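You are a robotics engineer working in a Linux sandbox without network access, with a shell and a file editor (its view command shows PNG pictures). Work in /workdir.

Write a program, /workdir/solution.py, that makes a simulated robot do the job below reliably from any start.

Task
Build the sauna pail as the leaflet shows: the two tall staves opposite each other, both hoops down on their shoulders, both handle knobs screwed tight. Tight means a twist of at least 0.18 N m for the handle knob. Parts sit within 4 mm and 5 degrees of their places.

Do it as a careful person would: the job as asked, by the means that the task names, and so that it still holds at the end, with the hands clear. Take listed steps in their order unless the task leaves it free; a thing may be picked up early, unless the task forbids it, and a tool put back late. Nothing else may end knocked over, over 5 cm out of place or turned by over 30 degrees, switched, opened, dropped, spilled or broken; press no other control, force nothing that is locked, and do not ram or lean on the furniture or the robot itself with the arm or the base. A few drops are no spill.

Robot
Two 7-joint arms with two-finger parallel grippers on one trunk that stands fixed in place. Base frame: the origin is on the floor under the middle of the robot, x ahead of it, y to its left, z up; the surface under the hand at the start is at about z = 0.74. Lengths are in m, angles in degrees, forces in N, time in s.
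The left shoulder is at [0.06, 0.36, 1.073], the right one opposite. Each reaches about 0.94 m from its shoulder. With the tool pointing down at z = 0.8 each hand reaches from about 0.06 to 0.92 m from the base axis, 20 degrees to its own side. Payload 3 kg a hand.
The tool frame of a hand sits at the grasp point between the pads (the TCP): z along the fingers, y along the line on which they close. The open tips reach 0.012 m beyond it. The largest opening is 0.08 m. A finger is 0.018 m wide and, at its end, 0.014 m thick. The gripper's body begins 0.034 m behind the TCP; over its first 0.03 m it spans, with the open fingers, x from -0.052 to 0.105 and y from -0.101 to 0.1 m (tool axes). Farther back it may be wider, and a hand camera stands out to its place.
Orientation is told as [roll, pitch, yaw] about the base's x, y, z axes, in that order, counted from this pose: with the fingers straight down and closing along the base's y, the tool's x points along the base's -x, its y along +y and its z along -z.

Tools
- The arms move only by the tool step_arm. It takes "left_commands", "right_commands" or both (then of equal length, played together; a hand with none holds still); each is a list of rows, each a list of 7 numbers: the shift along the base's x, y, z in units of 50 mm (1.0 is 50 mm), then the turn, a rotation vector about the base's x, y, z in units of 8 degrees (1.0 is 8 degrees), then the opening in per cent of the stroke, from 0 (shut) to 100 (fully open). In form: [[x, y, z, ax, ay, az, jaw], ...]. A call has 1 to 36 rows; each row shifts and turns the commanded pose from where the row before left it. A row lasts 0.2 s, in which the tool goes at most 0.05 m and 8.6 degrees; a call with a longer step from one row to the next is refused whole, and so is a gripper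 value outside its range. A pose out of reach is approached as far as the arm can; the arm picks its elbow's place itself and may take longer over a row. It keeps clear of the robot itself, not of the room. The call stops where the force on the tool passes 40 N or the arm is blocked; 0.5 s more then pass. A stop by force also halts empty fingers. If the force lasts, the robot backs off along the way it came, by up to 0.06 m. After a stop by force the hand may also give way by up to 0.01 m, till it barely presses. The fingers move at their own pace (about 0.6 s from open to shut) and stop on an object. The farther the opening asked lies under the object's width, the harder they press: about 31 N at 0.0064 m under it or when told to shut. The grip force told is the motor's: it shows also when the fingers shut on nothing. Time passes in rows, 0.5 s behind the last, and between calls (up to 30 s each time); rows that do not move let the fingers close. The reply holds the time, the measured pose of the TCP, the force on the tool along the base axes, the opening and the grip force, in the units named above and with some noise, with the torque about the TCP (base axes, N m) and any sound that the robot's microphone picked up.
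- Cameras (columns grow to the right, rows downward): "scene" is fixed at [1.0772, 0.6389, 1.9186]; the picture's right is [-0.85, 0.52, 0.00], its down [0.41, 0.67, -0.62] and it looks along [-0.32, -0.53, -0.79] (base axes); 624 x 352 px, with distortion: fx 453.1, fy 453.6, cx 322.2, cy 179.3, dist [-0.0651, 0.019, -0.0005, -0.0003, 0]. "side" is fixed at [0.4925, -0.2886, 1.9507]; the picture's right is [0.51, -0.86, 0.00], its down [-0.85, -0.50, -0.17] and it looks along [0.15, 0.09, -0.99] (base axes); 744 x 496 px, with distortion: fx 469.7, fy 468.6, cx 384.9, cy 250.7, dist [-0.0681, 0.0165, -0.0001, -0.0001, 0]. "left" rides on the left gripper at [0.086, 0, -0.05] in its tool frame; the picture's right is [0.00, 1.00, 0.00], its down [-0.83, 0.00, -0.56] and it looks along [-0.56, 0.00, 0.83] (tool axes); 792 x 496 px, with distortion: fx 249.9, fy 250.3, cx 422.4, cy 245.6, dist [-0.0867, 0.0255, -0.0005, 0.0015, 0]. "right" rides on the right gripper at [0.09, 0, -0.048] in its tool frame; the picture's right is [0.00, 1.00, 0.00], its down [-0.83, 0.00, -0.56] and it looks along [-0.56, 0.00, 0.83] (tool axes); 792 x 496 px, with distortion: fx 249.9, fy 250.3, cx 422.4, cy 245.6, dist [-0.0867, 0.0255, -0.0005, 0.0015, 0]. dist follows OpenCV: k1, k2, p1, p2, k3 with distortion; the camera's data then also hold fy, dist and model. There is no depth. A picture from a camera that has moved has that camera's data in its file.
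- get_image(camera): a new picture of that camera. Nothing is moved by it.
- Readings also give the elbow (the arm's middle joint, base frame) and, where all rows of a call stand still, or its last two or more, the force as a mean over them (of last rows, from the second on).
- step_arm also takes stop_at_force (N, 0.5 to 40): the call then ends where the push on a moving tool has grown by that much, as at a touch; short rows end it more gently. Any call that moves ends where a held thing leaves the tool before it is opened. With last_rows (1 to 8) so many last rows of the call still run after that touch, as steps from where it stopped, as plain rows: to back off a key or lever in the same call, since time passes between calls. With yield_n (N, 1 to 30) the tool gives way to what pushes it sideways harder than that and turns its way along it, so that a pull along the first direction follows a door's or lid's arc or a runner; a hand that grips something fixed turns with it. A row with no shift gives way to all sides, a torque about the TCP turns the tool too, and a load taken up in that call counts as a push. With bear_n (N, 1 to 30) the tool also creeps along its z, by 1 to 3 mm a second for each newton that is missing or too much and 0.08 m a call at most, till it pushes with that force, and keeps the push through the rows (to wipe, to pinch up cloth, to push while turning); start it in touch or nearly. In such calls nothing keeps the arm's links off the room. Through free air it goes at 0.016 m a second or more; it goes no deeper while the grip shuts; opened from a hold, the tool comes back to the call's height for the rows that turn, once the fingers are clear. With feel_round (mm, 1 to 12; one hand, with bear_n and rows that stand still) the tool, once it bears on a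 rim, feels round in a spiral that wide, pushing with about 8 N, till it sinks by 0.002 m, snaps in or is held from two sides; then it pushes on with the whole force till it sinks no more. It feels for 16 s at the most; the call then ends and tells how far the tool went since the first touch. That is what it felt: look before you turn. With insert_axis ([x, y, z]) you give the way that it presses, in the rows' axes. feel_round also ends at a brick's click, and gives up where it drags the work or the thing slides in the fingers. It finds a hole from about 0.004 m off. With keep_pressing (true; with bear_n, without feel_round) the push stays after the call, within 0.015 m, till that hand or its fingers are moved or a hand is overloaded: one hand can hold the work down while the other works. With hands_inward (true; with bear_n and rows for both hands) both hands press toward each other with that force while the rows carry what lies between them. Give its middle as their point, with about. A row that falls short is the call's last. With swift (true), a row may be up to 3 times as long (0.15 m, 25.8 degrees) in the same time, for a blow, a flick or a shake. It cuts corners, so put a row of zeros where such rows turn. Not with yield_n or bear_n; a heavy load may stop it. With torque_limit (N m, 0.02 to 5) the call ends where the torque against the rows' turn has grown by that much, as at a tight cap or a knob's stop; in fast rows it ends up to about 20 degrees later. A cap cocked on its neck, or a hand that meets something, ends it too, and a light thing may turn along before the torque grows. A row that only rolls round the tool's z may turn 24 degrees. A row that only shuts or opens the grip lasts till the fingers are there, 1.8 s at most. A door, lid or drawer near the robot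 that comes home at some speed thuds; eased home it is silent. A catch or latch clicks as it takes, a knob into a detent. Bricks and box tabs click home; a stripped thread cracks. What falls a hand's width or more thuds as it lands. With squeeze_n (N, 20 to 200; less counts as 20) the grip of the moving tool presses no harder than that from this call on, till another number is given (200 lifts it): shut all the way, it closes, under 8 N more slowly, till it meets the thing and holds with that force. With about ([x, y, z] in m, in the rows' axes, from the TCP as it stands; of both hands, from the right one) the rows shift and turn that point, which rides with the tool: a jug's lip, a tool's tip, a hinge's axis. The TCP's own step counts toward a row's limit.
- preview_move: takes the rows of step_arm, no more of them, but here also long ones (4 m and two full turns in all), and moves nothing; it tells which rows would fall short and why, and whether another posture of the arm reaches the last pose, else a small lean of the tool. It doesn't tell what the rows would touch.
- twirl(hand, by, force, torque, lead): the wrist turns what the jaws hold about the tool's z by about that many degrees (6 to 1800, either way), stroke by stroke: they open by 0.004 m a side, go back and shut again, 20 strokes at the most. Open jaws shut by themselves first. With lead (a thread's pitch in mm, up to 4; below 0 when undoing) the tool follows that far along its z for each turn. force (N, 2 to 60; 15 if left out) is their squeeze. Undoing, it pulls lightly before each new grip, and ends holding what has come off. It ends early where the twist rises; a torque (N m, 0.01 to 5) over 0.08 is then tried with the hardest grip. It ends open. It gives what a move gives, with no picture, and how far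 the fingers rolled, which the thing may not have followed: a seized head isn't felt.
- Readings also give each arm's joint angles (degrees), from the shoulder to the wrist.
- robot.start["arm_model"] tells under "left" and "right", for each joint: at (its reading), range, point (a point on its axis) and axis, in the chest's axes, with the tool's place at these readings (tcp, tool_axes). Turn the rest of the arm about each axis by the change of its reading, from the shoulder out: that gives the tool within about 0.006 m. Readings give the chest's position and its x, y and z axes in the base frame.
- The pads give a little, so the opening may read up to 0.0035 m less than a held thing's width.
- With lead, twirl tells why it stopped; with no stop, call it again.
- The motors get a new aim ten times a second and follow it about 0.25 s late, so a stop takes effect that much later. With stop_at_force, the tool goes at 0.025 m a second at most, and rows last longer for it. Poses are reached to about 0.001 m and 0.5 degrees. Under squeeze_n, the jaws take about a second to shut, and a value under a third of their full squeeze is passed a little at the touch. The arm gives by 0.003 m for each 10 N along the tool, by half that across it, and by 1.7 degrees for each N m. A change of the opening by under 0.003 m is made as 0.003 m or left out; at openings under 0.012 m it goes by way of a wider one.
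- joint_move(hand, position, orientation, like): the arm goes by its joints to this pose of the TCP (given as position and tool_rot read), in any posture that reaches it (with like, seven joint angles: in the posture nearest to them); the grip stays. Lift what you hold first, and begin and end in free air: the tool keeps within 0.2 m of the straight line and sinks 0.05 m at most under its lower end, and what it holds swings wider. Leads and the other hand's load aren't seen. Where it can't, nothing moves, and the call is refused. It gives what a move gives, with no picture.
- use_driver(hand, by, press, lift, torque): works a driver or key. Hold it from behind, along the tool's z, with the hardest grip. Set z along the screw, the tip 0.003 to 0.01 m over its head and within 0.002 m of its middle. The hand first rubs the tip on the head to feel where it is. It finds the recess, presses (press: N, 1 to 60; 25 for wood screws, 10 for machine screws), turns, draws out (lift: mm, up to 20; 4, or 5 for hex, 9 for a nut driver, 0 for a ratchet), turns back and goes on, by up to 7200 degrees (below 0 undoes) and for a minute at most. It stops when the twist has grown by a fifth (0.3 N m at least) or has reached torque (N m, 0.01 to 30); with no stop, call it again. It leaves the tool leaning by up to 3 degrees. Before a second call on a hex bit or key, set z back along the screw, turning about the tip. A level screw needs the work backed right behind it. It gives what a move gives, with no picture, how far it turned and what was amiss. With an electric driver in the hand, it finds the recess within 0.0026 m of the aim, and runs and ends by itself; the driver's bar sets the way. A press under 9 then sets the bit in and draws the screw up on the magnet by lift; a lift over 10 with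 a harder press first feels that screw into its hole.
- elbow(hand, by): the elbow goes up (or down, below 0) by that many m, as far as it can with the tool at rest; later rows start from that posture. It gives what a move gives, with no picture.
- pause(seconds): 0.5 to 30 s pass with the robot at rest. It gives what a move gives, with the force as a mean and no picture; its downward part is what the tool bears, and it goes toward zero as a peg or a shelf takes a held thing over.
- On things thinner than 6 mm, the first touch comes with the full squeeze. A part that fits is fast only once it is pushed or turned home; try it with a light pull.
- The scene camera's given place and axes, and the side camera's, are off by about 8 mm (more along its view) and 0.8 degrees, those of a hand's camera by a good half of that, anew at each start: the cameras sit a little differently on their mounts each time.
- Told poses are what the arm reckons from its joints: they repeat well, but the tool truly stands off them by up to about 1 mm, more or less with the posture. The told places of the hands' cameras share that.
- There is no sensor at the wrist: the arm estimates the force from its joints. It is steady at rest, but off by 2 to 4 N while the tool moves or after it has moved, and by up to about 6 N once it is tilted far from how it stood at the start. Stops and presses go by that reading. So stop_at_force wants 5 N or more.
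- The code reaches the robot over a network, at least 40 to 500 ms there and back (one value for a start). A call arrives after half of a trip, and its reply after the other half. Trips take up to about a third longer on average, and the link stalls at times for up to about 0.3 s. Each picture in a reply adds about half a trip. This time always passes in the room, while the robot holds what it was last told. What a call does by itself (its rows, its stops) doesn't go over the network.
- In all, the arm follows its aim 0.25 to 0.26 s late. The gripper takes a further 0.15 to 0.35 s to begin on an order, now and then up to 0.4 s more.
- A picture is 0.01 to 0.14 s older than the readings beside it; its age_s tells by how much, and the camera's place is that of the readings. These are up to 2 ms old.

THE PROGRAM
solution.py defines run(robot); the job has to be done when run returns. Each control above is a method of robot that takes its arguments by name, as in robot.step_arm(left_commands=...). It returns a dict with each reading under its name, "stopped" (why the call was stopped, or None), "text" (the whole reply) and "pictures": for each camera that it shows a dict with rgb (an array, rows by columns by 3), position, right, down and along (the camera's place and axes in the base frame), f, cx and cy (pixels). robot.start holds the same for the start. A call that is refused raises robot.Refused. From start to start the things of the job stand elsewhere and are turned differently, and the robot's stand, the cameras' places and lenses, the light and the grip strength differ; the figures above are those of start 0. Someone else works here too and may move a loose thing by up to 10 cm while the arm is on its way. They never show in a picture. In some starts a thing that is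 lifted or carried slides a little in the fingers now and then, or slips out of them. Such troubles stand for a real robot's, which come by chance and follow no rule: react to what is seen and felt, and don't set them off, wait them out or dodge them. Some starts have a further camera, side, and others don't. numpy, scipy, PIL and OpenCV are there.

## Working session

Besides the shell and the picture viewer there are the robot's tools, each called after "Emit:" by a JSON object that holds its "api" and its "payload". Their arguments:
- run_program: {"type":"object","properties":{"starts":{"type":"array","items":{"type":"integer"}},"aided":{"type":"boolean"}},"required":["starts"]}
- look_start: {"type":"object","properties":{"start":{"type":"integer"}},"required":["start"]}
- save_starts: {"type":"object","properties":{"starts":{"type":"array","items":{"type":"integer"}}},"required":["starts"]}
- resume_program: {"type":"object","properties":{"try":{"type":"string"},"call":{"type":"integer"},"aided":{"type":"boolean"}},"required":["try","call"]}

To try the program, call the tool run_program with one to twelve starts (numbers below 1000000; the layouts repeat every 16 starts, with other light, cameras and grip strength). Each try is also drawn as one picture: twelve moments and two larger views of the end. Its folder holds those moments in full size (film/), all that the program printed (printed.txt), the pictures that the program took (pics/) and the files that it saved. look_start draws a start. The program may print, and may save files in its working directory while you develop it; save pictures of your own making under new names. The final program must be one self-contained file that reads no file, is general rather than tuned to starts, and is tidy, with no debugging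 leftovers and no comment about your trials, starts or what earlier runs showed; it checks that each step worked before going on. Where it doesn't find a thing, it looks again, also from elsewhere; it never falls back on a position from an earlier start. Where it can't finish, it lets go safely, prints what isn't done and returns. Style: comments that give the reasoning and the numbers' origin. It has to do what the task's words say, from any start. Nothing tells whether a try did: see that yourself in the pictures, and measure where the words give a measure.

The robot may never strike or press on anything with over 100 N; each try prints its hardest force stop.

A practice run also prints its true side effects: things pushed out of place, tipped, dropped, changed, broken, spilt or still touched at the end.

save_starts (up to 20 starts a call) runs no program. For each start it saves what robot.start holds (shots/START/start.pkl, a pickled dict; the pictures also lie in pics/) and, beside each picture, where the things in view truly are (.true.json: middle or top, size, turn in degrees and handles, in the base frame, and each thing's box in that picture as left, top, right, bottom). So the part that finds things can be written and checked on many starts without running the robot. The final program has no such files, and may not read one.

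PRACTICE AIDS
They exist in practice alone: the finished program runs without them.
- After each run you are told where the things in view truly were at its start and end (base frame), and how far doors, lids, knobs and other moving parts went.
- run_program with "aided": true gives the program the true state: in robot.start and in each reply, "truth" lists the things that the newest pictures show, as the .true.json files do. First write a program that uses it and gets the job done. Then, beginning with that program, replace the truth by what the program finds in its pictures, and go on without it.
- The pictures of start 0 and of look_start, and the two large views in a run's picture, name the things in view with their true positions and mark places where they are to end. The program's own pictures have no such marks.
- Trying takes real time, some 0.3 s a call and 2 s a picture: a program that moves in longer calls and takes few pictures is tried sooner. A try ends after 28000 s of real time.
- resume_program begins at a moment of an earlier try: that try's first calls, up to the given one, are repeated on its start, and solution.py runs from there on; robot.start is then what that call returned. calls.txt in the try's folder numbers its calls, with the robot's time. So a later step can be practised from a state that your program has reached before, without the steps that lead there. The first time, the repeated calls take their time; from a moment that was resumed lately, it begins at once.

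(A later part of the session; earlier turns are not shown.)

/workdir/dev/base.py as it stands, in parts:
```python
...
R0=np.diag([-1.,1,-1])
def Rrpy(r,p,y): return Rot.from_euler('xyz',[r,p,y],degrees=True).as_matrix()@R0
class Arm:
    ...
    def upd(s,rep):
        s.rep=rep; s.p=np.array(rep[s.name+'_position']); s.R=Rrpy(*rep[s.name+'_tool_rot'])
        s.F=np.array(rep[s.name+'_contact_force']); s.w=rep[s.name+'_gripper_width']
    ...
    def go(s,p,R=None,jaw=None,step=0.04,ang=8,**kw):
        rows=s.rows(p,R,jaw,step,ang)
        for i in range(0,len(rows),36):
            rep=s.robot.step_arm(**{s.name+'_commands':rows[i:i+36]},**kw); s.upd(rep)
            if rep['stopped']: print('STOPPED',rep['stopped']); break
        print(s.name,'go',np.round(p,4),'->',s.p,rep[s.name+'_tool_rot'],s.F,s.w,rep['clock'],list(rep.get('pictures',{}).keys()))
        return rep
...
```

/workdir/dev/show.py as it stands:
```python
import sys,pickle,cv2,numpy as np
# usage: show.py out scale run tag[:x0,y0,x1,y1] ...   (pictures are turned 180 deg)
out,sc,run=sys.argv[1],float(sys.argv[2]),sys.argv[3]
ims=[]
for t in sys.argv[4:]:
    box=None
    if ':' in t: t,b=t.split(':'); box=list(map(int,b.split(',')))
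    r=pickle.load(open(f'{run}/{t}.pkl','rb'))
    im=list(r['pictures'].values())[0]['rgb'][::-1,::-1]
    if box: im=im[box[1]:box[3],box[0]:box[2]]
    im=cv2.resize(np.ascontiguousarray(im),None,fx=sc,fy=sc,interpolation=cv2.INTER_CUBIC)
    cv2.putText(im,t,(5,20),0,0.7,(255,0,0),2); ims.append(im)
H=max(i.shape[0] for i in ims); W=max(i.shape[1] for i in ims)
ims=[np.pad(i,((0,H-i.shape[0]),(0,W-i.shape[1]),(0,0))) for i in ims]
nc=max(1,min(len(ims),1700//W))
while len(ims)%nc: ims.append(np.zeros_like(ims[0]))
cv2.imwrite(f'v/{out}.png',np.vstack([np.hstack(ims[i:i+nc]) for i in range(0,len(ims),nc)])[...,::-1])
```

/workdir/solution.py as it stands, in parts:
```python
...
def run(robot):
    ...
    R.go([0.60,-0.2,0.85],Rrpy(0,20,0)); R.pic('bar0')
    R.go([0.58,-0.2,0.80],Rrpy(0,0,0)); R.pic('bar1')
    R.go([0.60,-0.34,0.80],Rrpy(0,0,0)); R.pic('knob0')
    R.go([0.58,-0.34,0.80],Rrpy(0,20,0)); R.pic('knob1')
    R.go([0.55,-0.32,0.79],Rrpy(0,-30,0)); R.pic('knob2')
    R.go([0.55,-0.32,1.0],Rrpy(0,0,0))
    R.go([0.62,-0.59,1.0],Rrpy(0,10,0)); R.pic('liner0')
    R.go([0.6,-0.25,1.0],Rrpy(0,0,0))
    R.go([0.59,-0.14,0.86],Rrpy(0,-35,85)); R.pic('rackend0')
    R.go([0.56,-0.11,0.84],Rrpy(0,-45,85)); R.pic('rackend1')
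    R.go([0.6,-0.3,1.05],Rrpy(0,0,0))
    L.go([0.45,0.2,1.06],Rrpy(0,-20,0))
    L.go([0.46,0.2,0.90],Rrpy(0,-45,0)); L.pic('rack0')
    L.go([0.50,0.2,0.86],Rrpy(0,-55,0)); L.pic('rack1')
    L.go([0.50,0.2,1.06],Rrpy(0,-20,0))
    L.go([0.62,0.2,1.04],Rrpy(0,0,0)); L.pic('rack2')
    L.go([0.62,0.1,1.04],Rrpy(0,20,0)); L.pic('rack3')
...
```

Emit:
{"api": "run_program", "payload": {"starts": [0]}}

```text
start 0: the program ran to its end; ended at 65 s after 59 calls; force stops 0; side effects: none; picture: runs/003_start0/film.png
truly, at the start (base frame, m): pail bottom middle [0.74, -0.18, 0.754], turned -86.0 degrees; tall handle stave middle [0.648, 0.231, 0.866], turned 85.0 degrees; short stave middle [0.557, -0.026, 0.819], turned 85.0 degrees; short stave middle [0.562, 0.026, 0.819], turned 85.0 degrees; short stave middle [0.567, 0.079, 0.819], turned 85.0 degrees; short stave middle [0.572, 0.132, 0.819], turned 85.0 degrees; short stave middle [0.577, 0.185, 0.819], turned 85.0 degrees; tall handle stave middle [0.643, 0.178, 0.866], turned 85.0 degrees; short stave middle [0.582, 0.237, 0.819], turned 85.0 degrees; short stave middle [0.623, -0.033, 0.819], turned 85.0 degrees; short stave middle [0.628, 0.02, 0.819], turned 85.0 degrees; short stave middle [0.633, 0.073, 0.819], turned 85.0 degrees; short stave middle [0.638, 0.126, 0.819], turned 85.0 degrees; wide hoop middle [0.805, 0.055, 0.752], turned -88.0 degrees; narrow hoop middle [0.819, -0.458, 0.747], turned -91.0 degrees; pail liner middle [0.632, -0.595, 0.809], turned -89.0 degrees
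truly, at the end (base frame, m): pail bottom middle [0.74, -0.18, 0.754], turned -86.0 degrees; tall handle stave middle [0.648, 0.231, 0.866], turned 85.0 degrees; short stave middle [0.557, -0.026, 0.819], turned 85.0 degrees; short stave middle [0.562, 0.026, 0.819], turned 85.0 degrees; short stave middle [0.567, 0.079, 0.819], turned 85.0 degrees; short stave middle [0.572, 0.132, 0.819], turned 85.0 degrees; short stave middle [0.577, 0.185, 0.819], turned 85.0 degrees; tall handle stave middle [0.643, 0.178, 0.866], turned 85.0 degrees; short stave middle [0.582, 0.237, 0.819], turned 85.0 degrees; short stave middle [0.623, -0.033, 0.819], turned 85.0 degrees; short stave middle [0.628, 0.02, 0.819], turned 85.0 degrees; short stave middle [0.633, 0.073, 0.819], turned 85.0 degrees; short stave middle [0.638, 0.126, 0.819], turned 85.0 degrees; wide hoop middle [0.805, 0.055, 0.752], turned -88.0 degrees; narrow hoop middle [0.819, -0.458, 0.747], turned -91.0 degrees; pail liner middle [0.632, -0.595, 0.809], turned -89.0 degrees
ight go [ 0.6  -0.2   0.85] -> [ 0.6    -0.1999  0.8497] [0.0, 20.0, -0.2] [-0.3 -0.8  0.7] 0.0801 18.0 []
right go [ 0.58 -0.2   0.8 ] -> [ 0.58   -0.2002  0.8006] [0.0, 0.3, 0.2] [-0.6 -1.3  0.7] 0.0801 20.0 []
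right go [ 0.6  -0.34  0.8 ] -> [ 0.5996 -0.3407  0.8   ] [0.2, -0.4, -0.1] [-0.7  1.7  1. ] 0.0801 21.5 []
right go [ 0.58 -0.34  0.8 ] -> [ 0.5799 -0.3401  0.7998] [-0.2, 20.0, -0.1] [ 2.   1.6 -0.8] 0.0801 22.8 []
right go [ 0.55 -0.32  0.79] -> [ 0.5498 -0.3198  0.7905] [-0.2, -30.0, 0.0] [-0.5  0.3  1.5] 0.0801 24.9 []
right go [ 0.55 -0.32  1.  ] -> [ 0.5509 -0.3192  0.9994] [0.2, -0.1, 0.3] [ 1.6 -2.3 -0.9] 0.0801 27.6 []
right go [ 0.62 -0.59  1.  ] -> [ 0.6201 -0.5904  0.9995] [0.0, 10.2, 0.0] [ 1.3 -1.9  0.9] 0.0801 29.5 []
right go [ 0.6  -0.25  1.  ] -> [ 0.6004 -0.2496  1.0002] [-0.3, 0.1, -0.4] [ 2.4  0.5 -0.1] 0.0801 32.0 []
right go [ 0.59 -0.14  0.86] -> [ 0.5886 -0.1412  0.8602] [0.0, -35.2, 85.3] [ 1.4  0.2 -1.6] 0.0801 35.7 []
right go [ 0.56 -0.11  0.84] -> [ 0.5602 -0.1095  0.8407] [-0.1, -44.8, 84.7] [ 1.2  3.2 -0.7] 0.0801 36.8 []
right go [ 0.6  -0.3   1.05] -> [ 0.5992 -0.3008  1.0495] [0.6, -0.1, -0.1] [ 0.7 -0.2 -0.3] 0.0801 39.9 []
left go [0.45 0.2  1.06] -> [0.4496 0.2003 1.0597] [0.0, -20.0, 0.3] [ 2.3 -1.4 -0.9] 0.0801 41.6 []
left go [0.46 0.2  0.9 ] -> [0.4605 0.1996 0.9015] [0.0, -45.0, 0.0] [ 2.3  0.4 -1. ] 0.0801 43.6 []
left go [0.5  0.2  0.86] -> [0.4605 0.1993 0.9014] [0.1, -44.9, -0.1] [ 2.2  0.7 -0.9] 0.0801 44.5 []
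left go [0.5  0.2  1.06] -> [0.4998 0.1992 1.0601] [0.0, -19.8, 0.0] [ 1.  -0.9 -0.2] 0.0801 46.4 []
left go [0.62 0.2  1.04] -> [0.6199 0.2003 1.0393] [0.0, -0.2, -0.1] [ 1.9 -0.3  0.6] 0.0801 48.6 []
left go [0.62 0.1  1.04] -> [0.6199 0.1016 1.0402] [-0.1, 19.9, 0.1] [ 3.3 -1.1  3.2] 0.0801 50.6 []
left go [0.62 0.38 1.06] -> [0.62   0.3777 1.0606] [0.3, 0.3, -90.1] [1.5 1.2 1.7] 0.0801 54.4 []
left go [0.63 0.32 0.97] -> [0.6306 0.321  0.97  ] [-0.1, -40.1, -95.1] [ 3.6  1.  -0.8] 0.0801 56.3 []
left go [0.65 0.31 0.86] -> [0.6501 0.3083 0.8594] [-0.1, -50.2, -95.1] [ 5.7  1.7 -0.9] 0.0801 57.6 []
left go [0.65 0.4  1.06] -> [0.6497 0.4021 1.0605] [0.0, 0.0, -59.5] [-0.4 -0.9  0.6] 0.0801 59.9 []
left go [0.78 0.15 1.06] -> [0.7794 0.1492 1.0599] [0.3, 0.4, -60.0] [1.4 0.5 2.5] 0.0801 62.0 []
left go [0.82 0.1  0.92] -> [0.8207 0.1    0.9206] [-0.2, -0.3, -90.5] [4.7 0.8 3.4] 0.0801 63.4 []
left go [0.81 0.15 0.82] -> [0.8093 0.15   0.8202] [0.1, -10.2, -89.9] [1.3 0.8 1.2] 0.0801 64.9 []
```

```bash
cd /workdir; python3 dev/show.py a 1 runs/003_start0 leaf1 leaf2 leaf3 leaf4; python3 dev/show.py b 1 runs/003_start0 rackend1 rack0 rack4 rack5 rack2 rack3
```

```text
(no output)
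```

View /workdir/v/a.png

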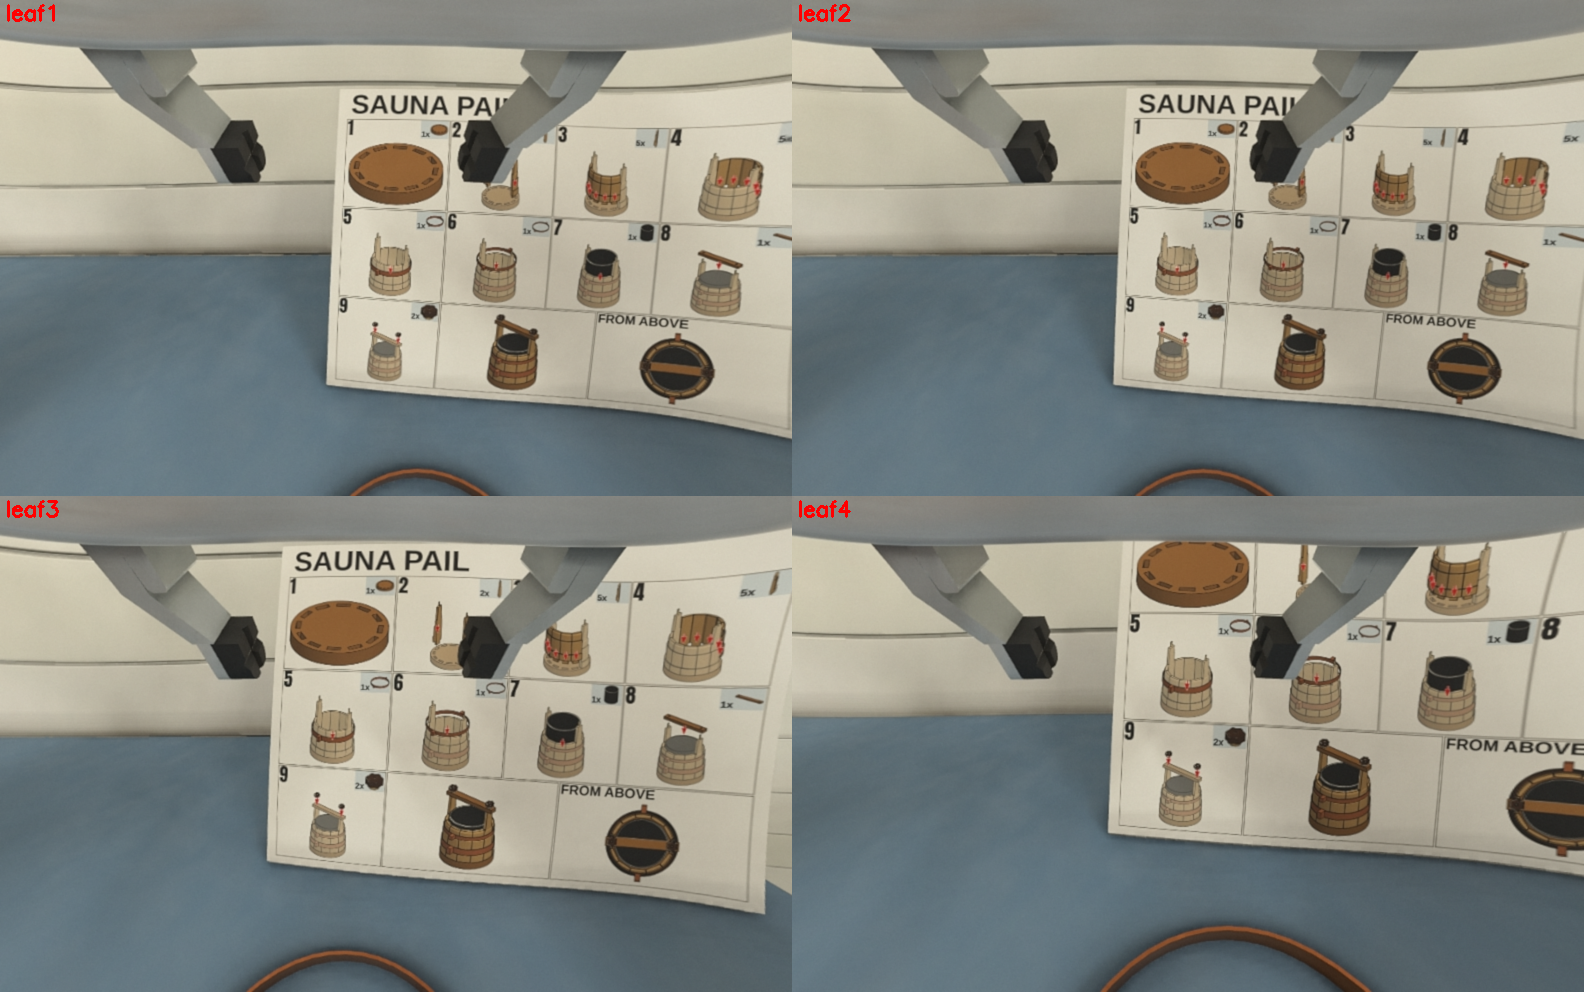

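View /workdir/v/b.png

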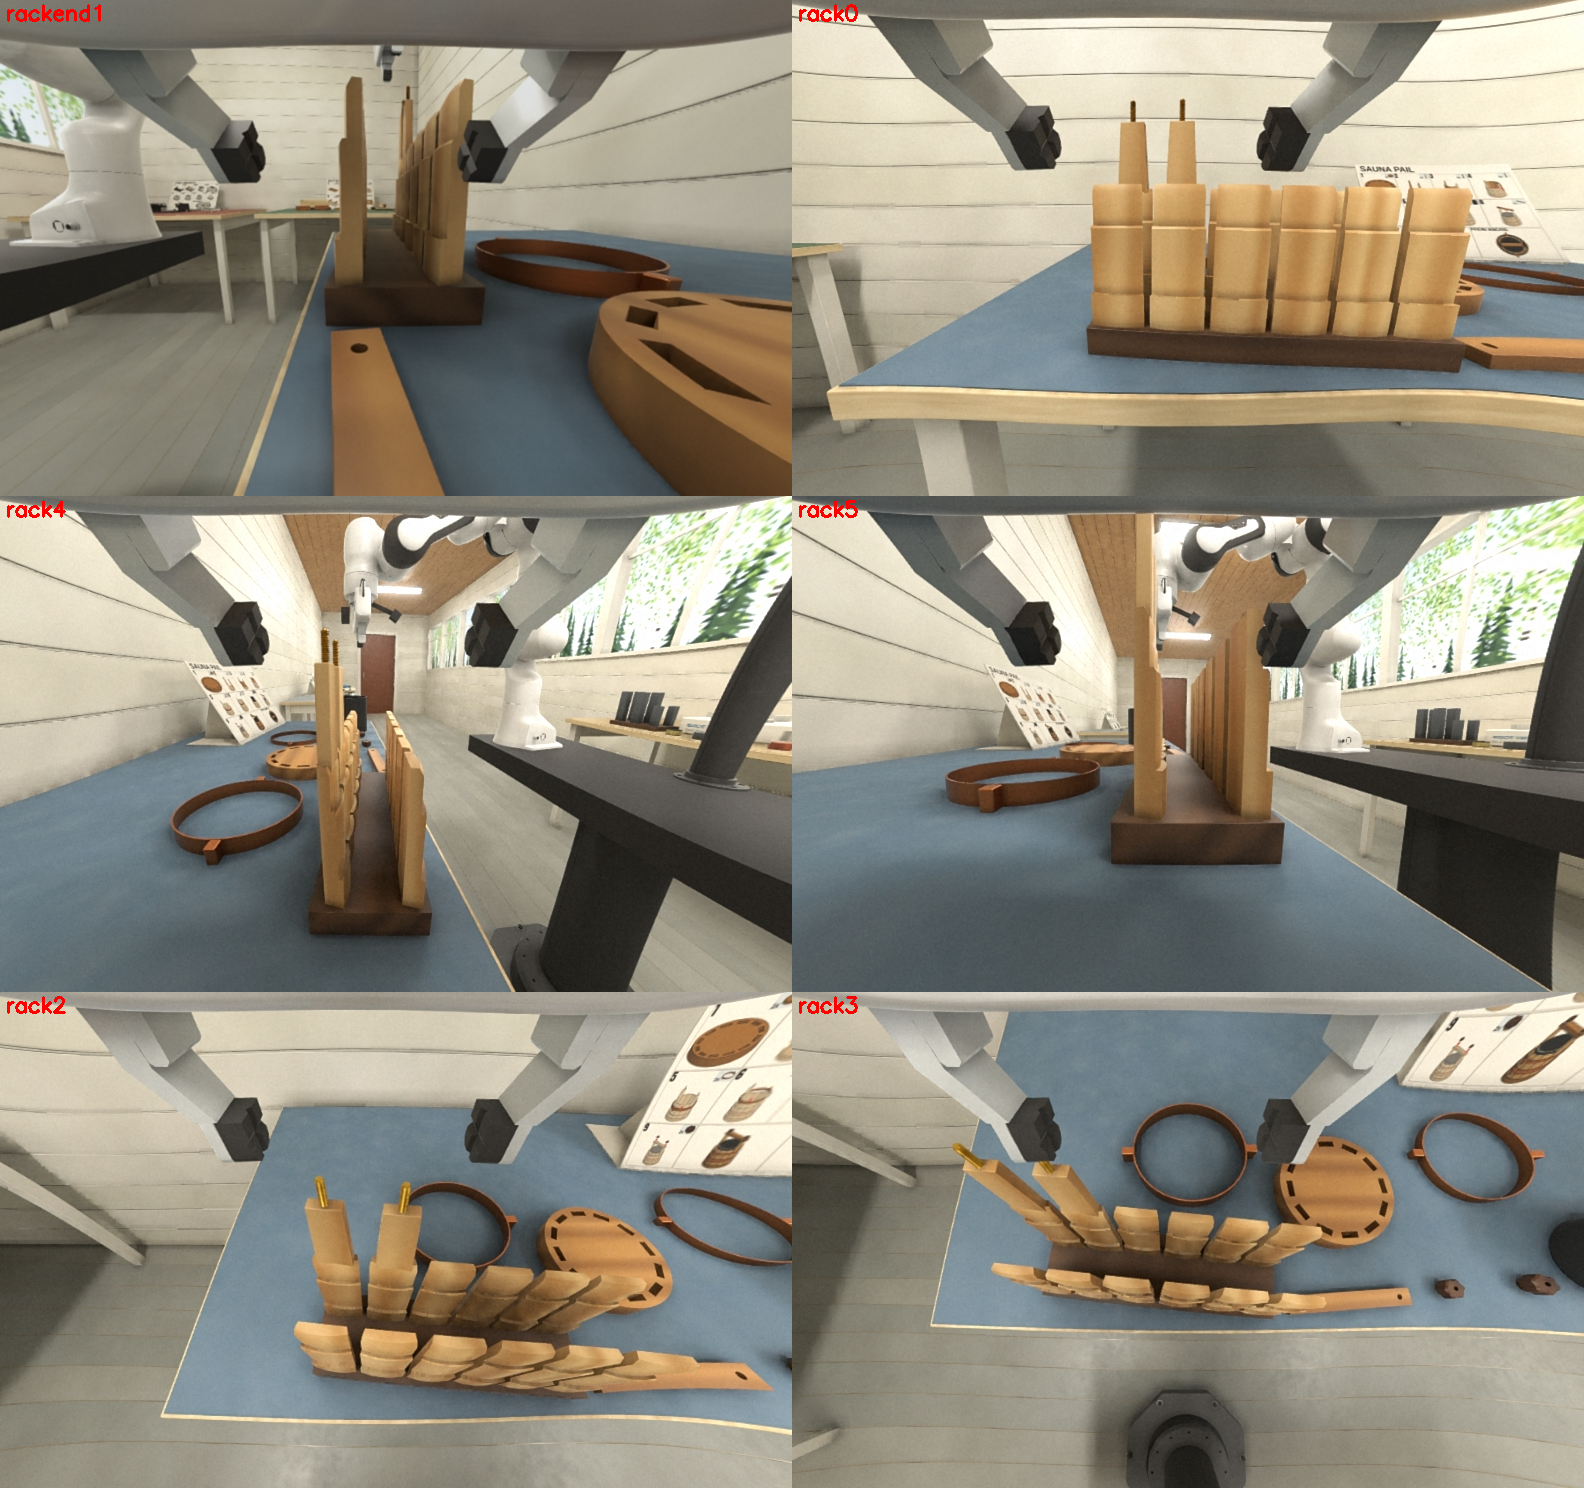

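```bash
cd /workdir; python3 dev/show.py a 1 runs/003_start0 bot0 bot2 nh1 wh1 knob0 knob2 bar0 liner0
```

```text
(no output)
```

View /workdir/v/a.png

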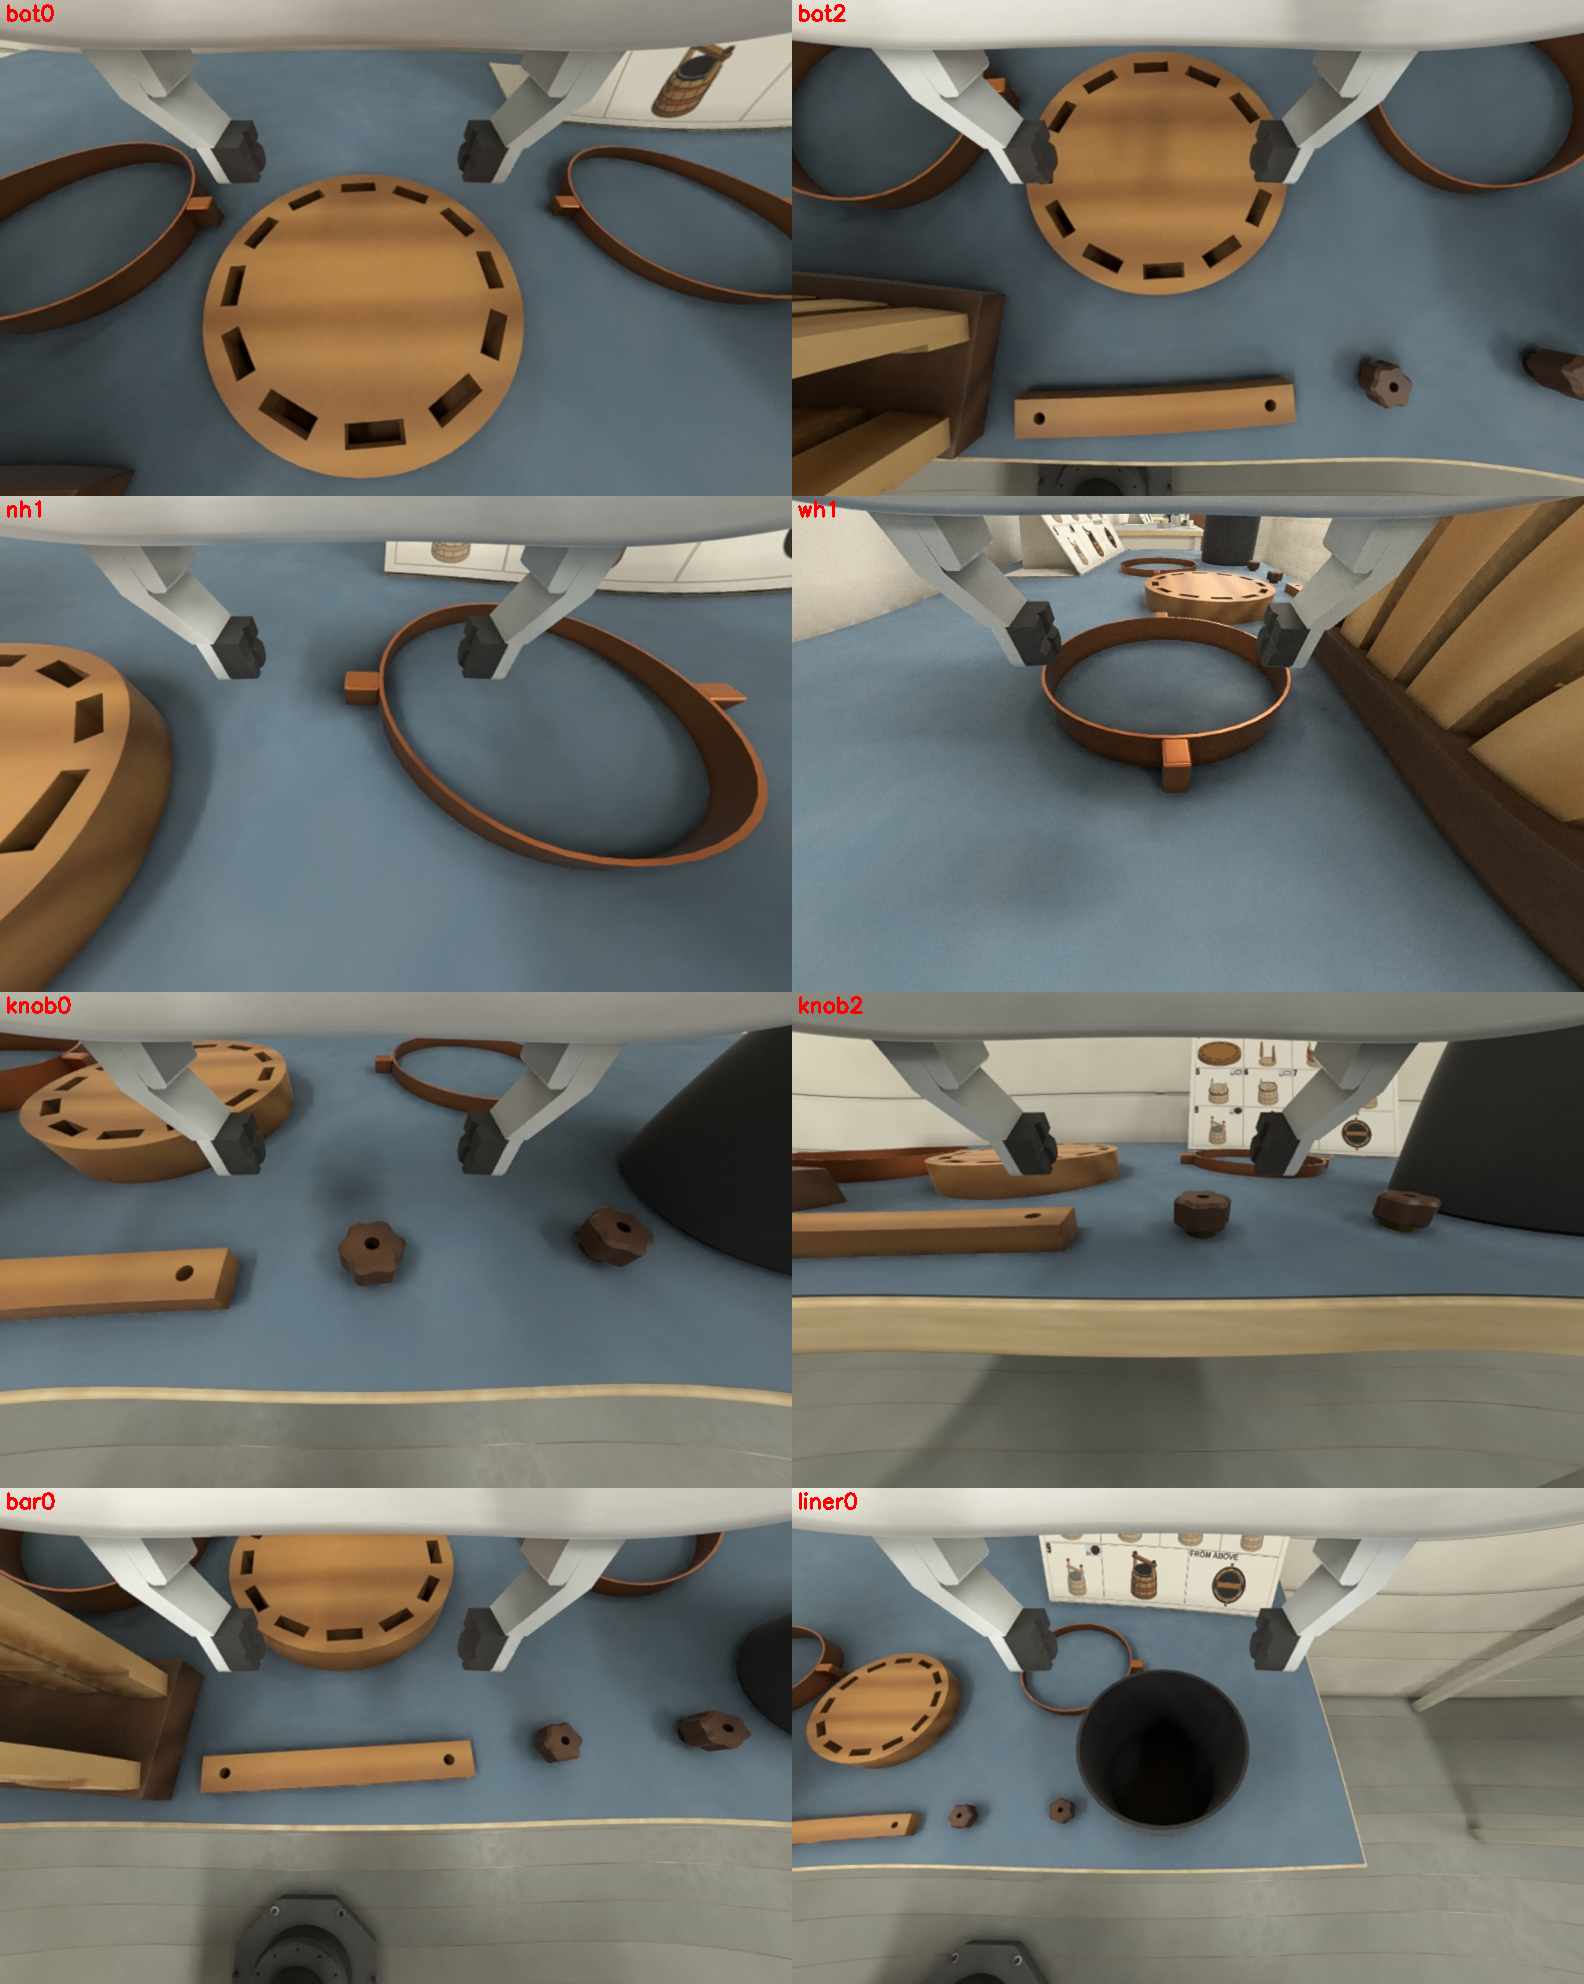

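```bash
cd /workdir; cat > dev/geo.py <<'EOF'
import numpy as np, cv2, pickle
from scipy.spatial.transform import Rotation as Rot
from scipy.optimize import least_squares
from scipy.ndimage import map_coordinates
class Cam:
    def __init__(s,p,corr=None):
        s.rgb=p['rgb']; s.p0=np.array(p['position'],float)
        M=np.array([p['right'],p['down'],p['along']],float).T
        u,_,vt=np.linalg.svd(M); s.R0=u@vt
        s.f=p['f']; s.fy=p.get('fy',p['f']); s.cx=p['cx']; s.cy=p['cy']; s.d=np.array(p.get('dist',[0]*5),float)
        s.set(np.zeros(6) if corr is None else corr)
    def set(s,c):
        s.p=s.p0+s.R0@c[:3]; s.R=s.R0@Rot.from_rotvec(c[3:6]).as_matrix(); return s
    def proj(s,X):
        q=(np.asarray(X,float)-s.p)@s.R; z=np.maximum(q[...,2],1e-3)
        x=q[...,0]/z; y=q[...,1]/z; r2=x*x+y*y; k1,k2,p1,p2,k3=s.d
        g=1+r2*(k1+r2*(k2+r2*k3))
        return np.stack([s.f*(x*g+2*p1*x*y+p2*(r2+2*x*x))+s.cx, s.fy*(y*g+p1*(r2+2*y*y)+2*p2*x*y)+s.cy],-1)
    def ray(s,uv):
        uv=np.asarray(uv,float); K=np.array([[s.f,0,s.cx],[0,s.fy,s.cy],[0,0,1]])
        n=cv2.undistortPointsIter(uv.reshape(-1,1,2),K,s.d,None,None,(3,50,1e-9)).reshape(-1,2)
        d=np.c_[n,np.ones(len(n))]@s.R.T
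        return (d/np.linalg.norm(d,axis=1)[:,None]).reshape(uv.shape[:-1]+(3,))
    def hit(s,uv,z=None,n=(0,0,1),o=None):
        d=s.ray(uv); n=np.array(n,float); o=np.array([0,0,z]) if o is None else np.array(o)
        return s.p+d*(((o-s.p)@n)/(d@n))[...,None]
    def ortho(s,o,ex,ey,w,h,res):
        a,b=np.meshgrid((np.arange(w)-w/2)*res,(np.arange(h)-h/2)*res)
        uv=s.proj(np.array(o)+a[...,None]*np.array(ex)+b[...,None]*np.array(ey)).astype(np.float32)
        return cv2.remap(s.rgb,uv[...,0],uv[...,1],cv2.INTER_CUBIC)
def load(run,tag,corr=None):
    r=pickle.load(open(f'{run}/{tag}.pkl','rb')); return Cam(list(r['pictures'].values())[0],corr)
def edges(cam,F,X,T,Nn,rng):
    """search along image normal for strongest rise of F toward the 3D direction Nn"""
    u=cam.proj(X); t=cam.proj(X+T*1e-4)-u; t/=np.linalg.norm(t,axis=1)[:,None]+1e-12
    n=np.c_[-t[:,1],t[:,0]]; n*=np.sign(((cam.proj(X+Nn*1e-4)-u)*n).sum(1))[:,None]
    s=np.arange(-rng-1,rng+1.01,0.25); P=u[:,None]+s[None,:,None]*n[:,None]
    v=map_coordinates(F,[P[...,1],P[...,0]],order=1,mode='nearest')
    g=v[:,8:]-v[:,:-8]; ss=s[4:-4]; k=np.clip(g.argmax(1),2,len(ss)-3); i=np.arange(len(k))
    a,b,c=g[i,k-2],g[i,k],g[i,k+2]; off=ss[k]+0.5*np.clip(0.5*(a-c)/np.minimum(a-2*b+c,-1e-6),-1,1)
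    H,W=F.shape; ok=(u[:,0]>5)&(u[:,0]<W-5)&(u[:,1]>5)&(u[:,1]<H-5)
    return u+off[:,None]*n,n,b*ok
EOF
cat > dev/cal0.py <<'EOF'
import sys; sys.path.insert(0,'dev')
from geo import *
run='runs/003_start0'
tags=['bot0','bot1','bot2','bar0','bar1','nh1','nh0','liner0','knob0','rackend0']
cams=[load(run,t) for t in tags]
def model(q):
    cx,cy,z,yaw,R,w,t=q; X=[];T=[];N=[]
    for k in range(12):
        a=yaw+k*np.pi/6; r=np.array([np.cos(a),np.sin(a),0]); tt=np.array([-r[1],r[0],0]); c=np.array([cx,cy,z])+R*r
        for sg in (-1,1):
            for f in (-.35,-.18,0,.18,.35): X.append(c+sg*t/2*r+f*w*tt);T.append(tt);N.append(sg*r)
            for f in (-.2,0,.2): X.append(c+sg*w/2*tt+f*t*r);T.append(r);N.append(sg*tt)
    return map(np.array,(X,T,N))
x=np.r_[np.zeros(6),0.74,-0.18,0.768,np.radians(4),0.077,0.026,0.011]
for it,rng in enumerate([9,7,5,4,3,2,2]):
    X,T,N=model(x[6:]); obs=[]
    for c in cams[:3] if it<3 else cams:
        c.set(x[:6]); F=cv2.GaussianBlur(c.rgb[...,0].astype(np.float32),(0,0),0.6)
        e,n,g=edges(c,F,X,T,N,rng); obs.append((c,e,n,g>25))
    def res(x):
        X,_,_=model(x[6:]); r=[((c.set(x[:6]).proj(X)-e)*n).sum(1)[ok] for c,e,n,ok in obs]
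        return np.r_[np.concatenate(r),x[:3]/0.004*0.3,x[3:6]/0.008*0.3,(x[8]-0.768)/0.001]
    s=least_squares(res,x,loss='cauchy',f_scale=max(0.4,rng/5),x_scale=0.001); x=s.x
    print(np.round(x[:3]*1e3,2),np.round(np.degrees(x[3:6]),2),np.round(x[6:9],4),round(np.degrees(x[9]),2),np.round(x[10:]*1e3,2),np.median(abs(s.fun)),len(s.fun))
X,_,_=model(x[6:])
for t,(c,e,n,ok) in zip(tags,obs):
    r=((c.set(x[:6]).proj(X)-e)*n).sum(1)[ok]; print(t,ok.sum(),np.median(abs(r)).round(2))
np.save('dev/corrR0.npy',x[:6])
im=np.hstack([c.ortho([x[6]-0.05,x[7],x[8]],[0,-1,0],[-1,0,0],800,500,0.0002) for c in (cams[1],cams[2])])
cv2.imwrite('v/a.png',im[...,::-1])
EOF
python3 dev/cal0.py
```

```text
[-6.03  7.5   3.75] [-1.08 -0.67 -0.57] [ 0.7433 -0.1844  0.7692] 4.13 [78.05 23.86  9.89] 0.3713969432766612 194
[-4.56  9.73  0.66] [ 0.25  0.04 -0.42] [ 0.7393 -0.1798  0.769 ] 4.11 [79.43 26.69  9.86] 0.1230380876170184 493
[-6.95  9.65  0.67] [ 0.28  0.11 -0.4 ] [ 0.7392 -0.1819  0.7688] 4.09 [79.48 26.8   9.86] 0.12703167130241513 533
[-3.07 10.85  0.78] [ 0.32 -0.   -0.02] [ 0.7402 -0.1785  0.7693] 3.67 [79.45 26.75  9.85] 0.25204216737235163 1285
[-3.02 10.94  0.77] [ 0.32 -0.01 -0.  ] [ 0.7402 -0.1785  0.7693] 3.65 [79.45 26.79  9.86] 0.23094233064126074 1335
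[-3.03 10.95  0.76] [ 0.33 -0.02  0.  ] [ 0.7402 -0.1786  0.7694] 3.65 [79.45 26.78  9.86] 0.222191228951469 1334
[-3.02 10.93  0.77] [ 0.33 -0.02  0.  ] [ 0.7402 -0.1786  0.7693] 3.65 [79.46 26.78  9.86] 0.22376033744374074 1334
bot0 192 0.4
bot1 165 0.16
bot2 166 0.32
bar0 117 0.21
bar1 168 0.15
nh1 52 0.27
nh0 31 0.2
liner0 192 0.16
knob0 148 0.36
rackend0 96 0.14
```

View /workdir/v/a.png

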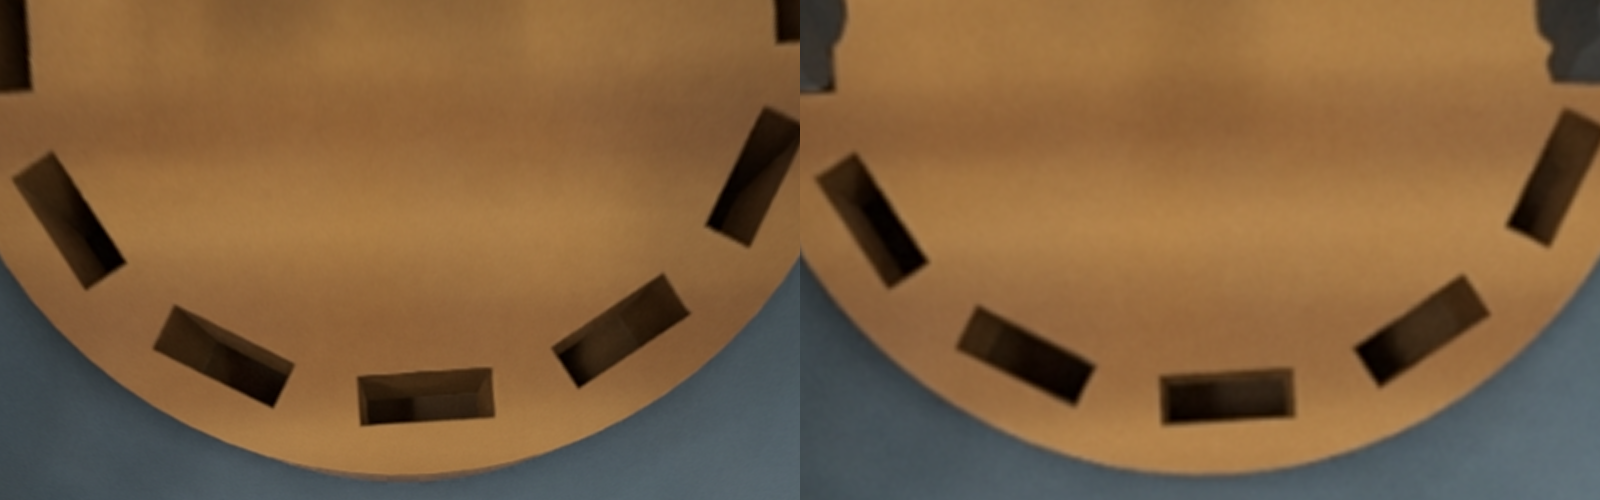

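```bash
cd /workdir; cat dev/base.py > solution.py; cat >> solution.py <<'EOF'
def run(robot):
    L=Arm(robot,'left',robot.start); R=Arm(robot,'right',robot.start)
    def pic(A,t): robot.pause(seconds=0.5); A.pic(t)
    # left cal views
    L.go([0.70,0.05,1.06],Rrpy(0,0,-60)); R.go([0.5,-0.45,1.05])
    L.go([0.74,-0.05,0.93],Rrpy(0,-10,-90)); pic(L,'lc0')
    L.go([0.74,-0.10,0.88],Rrpy(0,-25,-80)); pic(L,'lc1')
    L.go([0.70,-0.05,1.0],Rrpy(0,10,-40)); pic(L,'lc2')
    L.go([0.62,-0.08,1.0],Rrpy(0,0,0)); pic(L,'lc3')
    L.go([0.62,0.1,1.10],Rrpy(0,0,-30))
    L.go([0.5,0.35,1.10],Rrpy(0,0,-60))
    R.go([0.557,-0.026,1.0],Rrpy(0,0,85),jaw=45); pic(R,'pre0')
    R.go([0.557,-0.026,0.92]); pic(R,'pre1')
    R.go([0.5575,-0.026,0.878],step=0.02)
    R.go(R.p,jaw=0); rep=robot.pause(seconds=1); R.upd(rep); print(R.w,rep['right_gripper_force'],R.F); pic(R,'grip0')
    R.go(R.p+[0,0,0.01],step=0.005); R.go(R.p+[0,0,0.04],step=0.01); pic(R,'grip1')
    R.go([0.6,-0.14,1.12]); rep=robot.pause(seconds=1); R.upd(rep); print(R.w,R.F); pic(R,'grip2')
    L.go([0.6,0.15,1.10],Rrpy(0,-50,-90))
    L.go([0.6,-0.04,1.08],Rrpy(0,-56,-90)); pic(L,'s0')
    R.go(R.p,Rrpy(0,0,130)); pic(L,'s1')
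    L.go([0.6,0.0,1.08]);
    R.go(R.p,Rrpy(0,0,180)); pic(L,'s2')
    L.go([0.6,0.05,1.2]); pic(L,'h2')
    R.go(R.p,Rrpy(0,0,90)); pic(L,'h1')
    R.go(R.p,Rrpy(0,0,0)); pic(L,'h0')
    L.go([0.6,0.0,1.08]); pic(L,'s3')
    L.go([0.6,0.05,1.08]);
    R.go(R.p+[0,0,0.05],Rrpy(0,0,0)); R.go(R.p,Rrpy(0,0,-45)); pic(L,'h3')
    L.go([0.5,0.35,1.15],Rrpy(0,0,-60))
    # insert
    a=np.radians(3.65+150); c=np.array([0.740,-0.179,0])+0.0795*np.array([np.cos(a),np.sin(a),0])
    R.go(c+[0,0,1.0],Rrpy(0,0,63.65)); pic(R,'ins0')
    R.go(c+[0,0,0.91]); pic(R,'ins1')
    for z in (0.902,0.897,0.892,0.885,0.878,0.874):
        rep=R.go(c+[0,0,z],step=0.003,stop_at_force=8)
        if rep['stopped']: break
    pic(R,'ins2')
    R.go(R.p,jaw=50); pic(R,'ins3'); R.go(R.p+[0,0,0.08]); pic(R,'ins4')
    R.go([0.6,-0.25,1.0],Rrpy(0,0,63)); pic(R,'ins5')
    R.go([0.85,-0.17,0.95],Rrpy(0,-30,10),jaw=100)
    R.go([0.85,-0.165,0.80]); R.go([0.85,-0.165,0.76],step=0.01,stop_at_force=10)
    for i in range(4): R.go(R.p+[-0.01,-0.002,0],step=0.005,stop_at_force=15)
    R.go(R.p+[0.01,0,0.2]); 
    R.go([0.6,-0.3,1.05],Rrpy(0,0,0))
EOF
```

```text
(no output)
```

Emit:
{"api": "run_program", "payload": {"starts": [0]}}

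```text
start 0: the program ran to its end; ended at 112 s after 96 calls; force stops 1, the hardest at 40 N; side effects: none; picture: runs/004_start0/film.png
truly, at the start (base frame, m): pail bottom middle [0.74, -0.18, 0.754], turned -86.0 degrees; tall handle stave middle [0.648, 0.231, 0.866], turned 85.0 degrees; short stave middle [0.557, -0.026, 0.819], turned 85.0 degrees; short stave middle [0.562, 0.026, 0.819], turned 85.0 degrees; short stave middle [0.567, 0.079, 0.819], turned 85.0 degrees; short stave middle [0.572, 0.132, 0.819], turned 85.0 degrees; short stave middle [0.577, 0.185, 0.819], turned 85.0 degrees; tall handle stave middle [0.643, 0.178, 0.866], turned 85.0 degrees; short stave middle [0.582, 0.237, 0.819], turned 85.0 degrees; short stave middle [0.623, -0.033, 0.819], turned 85.0 degrees; short stave middle [0.628, 0.02, 0.819], turned 85.0 degrees; short stave middle [0.633, 0.073, 0.819], turned 85.0 degrees; short stave middle [0.638, 0.126, 0.819], turned 85.0 degrees; wide hoop middle [0.805, 0.055, 0.752], turned -88.0 degrees; narrow hoop middle [0.819, -0.458, 0.747], turned -91.0 degrees; pail liner middle [0.632, -0.595, 0.809], turned -89.0 degrees
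truly, at the end (base frame, m): pail bottom middle [0.736, -0.171, 0.754], turned -79.0 degrees; tall handle stave middle [0.648, 0.231, 0.866], turned 84.0 degrees; short stave middle [0.657, -0.143, 0.82], turned 70.0 degrees; short stave middle [0.562, 0.026, 0.819], turned 84.0 degrees; short stave middle [0.567, 0.079, 0.819], turned 84.0 degrees; short stave middle [0.572, 0.132, 0.819], turned 84.0 degrees; short stave middle [0.577, 0.185, 0.819], turned 84.0 degrees; tall handle stave middle [0.643, 0.178, 0.866], turned 84.0 degrees; short stave middle [0.582, 0.237, 0.819], turned 84.0 degrees; short stave middle [0.622, -0.033, 0.819], turned 84.0 degrees; short stave middle [0.627, 0.02, 0.819], turned 84.0 degrees; short stave middle [0.633, 0.073, 0.819], turned 84.0 degrees; short stave middle [0.638, 0.126, 0.819], turned 84.0 degrees; wide hoop middle [0.805, 0.055, 0.752], turned -88.0 degrees; narrow hoop middle [0.819, -0.458, 0.747], turned -91.0 degrees; pail liner middle [0.632, -0.595, 0.809], turned -89.0 degrees
ight go [ 0.6688 -0.1437  0.902 ] -> [ 0.6683 -0.1439  0.9012] [-0.1, -0.1, 63.3] [ 0.9 -1.3  1. ] 0.012 81.5 []
right go [ 0.6688 -0.1437  0.897 ] -> [ 0.6692 -0.144   0.897 ] [-0.1, -0.1, 63.3] [ 0.6 -1.2  0.5] 0.012 82.4 []
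right go [ 0.6688 -0.1437  0.892 ] -> [ 0.6689 -0.1441  0.8922] [-0.1, -0.1, 63.3] [ 0.6 -0.7  1.8] 0.012 83.4 []
right go [ 0.6688 -0.1437  0.885 ] -> [ 0.6689 -0.1441  0.8849] [-0.1, -0.1, 63.3] [-0.6 -0.8  2.3] 0.012 84.6 []
right go [ 0.6688 -0.1437  0.878 ] -> [ 0.6687 -0.1432  0.8786] [-0.2, -0.1, 63.3] [-0.5 -1.3  3.1] 0.012 85.8 []
STOPPED stopped in row 2 (right hand): the force on the tool changed by as much as was asked; the commanded pose now lies on the row's line, as far along as the tool got
right go [ 0.6688 -0.1437  0.874 ] -> [ 0.669  -0.1431  0.8785] [-0.1, 0.0, 63.3] [-1.2 -1.5  2. ] 0.012 87.1 []
right go [ 0.669  -0.1431  0.8785] -> [ 0.6691 -0.1431  0.8785] [-0.1, 0.0, 63.3] [-1.2 -1.5  1.9] 0.04 89.4 []
right go [ 0.6691 -0.1431  0.9585] -> [ 0.6689 -0.1434  0.9581] [-0.1, -0.1, 63.3] [ 1.3 -2.3  0.6] 0.04 91.6 []
right go [ 0.6  -0.25  1.  ] -> [ 0.6004 -0.2489  1.0001] [-0.1, -0.1, 63.3] [-0.1  0.  -1.9] 0.04 94.8 []
right go [ 0.85 -0.17  0.95] -> [ 0.8496 -0.1719  0.9501] [-0.1, -29.9, 10.2] [-0.6 -0.8  1.1] 0.0801 98.9 []
STOPPED stopped in row 4 (right hand): the force on the tool passed its limit at 40 N (the readings are from after the stop); the commanded pose is now the measured one
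right go [ 0.85  -0.165  0.8  ] -> [ 0.8511 -0.1649  0.8078] [-0.1, -29.8, 10.1] [1.8 0.  1.9] 0.0801 100.5 []
STOPPED stopped in row 2 (right hand): the arm was blocked (forearm on something outside); the commanded pose is now the measured one
right go [ 0.85  -0.165  0.76 ] -> [ 0.856  -0.1647  0.8115] [0.1, -31.1, 9.9] [ 0.6 -0.5  0.8] 0.0801 101.7 []
right go [ 0.846  -0.1667  0.8115] -> [ 0.8458 -0.1658  0.8118] [0.1, -31.1, 9.9] [-0.2 -0.4  0.5] 0.0801 102.9 []
right go [ 0.8358 -0.1678  0.8118] -> [ 0.836  -0.1678  0.8126] [0.1, -31.1, 9.9] [0.2 0.3 1.8] 0.0801 104.1 []
right go [ 0.826  -0.1698  0.8126] -> [ 0.827  -0.169   0.8135] [0.2, -31.2, 9.9] [ 0.3 -0.1  1.9] 0.0801 105.2 []
right go [ 0.817  -0.171   0.8135] -> [ 0.8153 -0.1716  0.8096] [0.0, -30.7, 10.0] [-0.6 -0.1  2.2] 0.0801 107.3 []
right go [ 0.8253 -0.1716  1.0096] -> [ 0.8249 -0.1716  1.0089] [0.0, -30.6, 10.0] [1.4 0.8 0.5] 0.0801 109.0 []
right go [ 0.6  -0.3   1.05] -> [ 0.6009 -0.2995  1.0505] [0.2, -0.2, -0.1] [ 2.  -2.2  0.9] 0.0801 111.8 []
```

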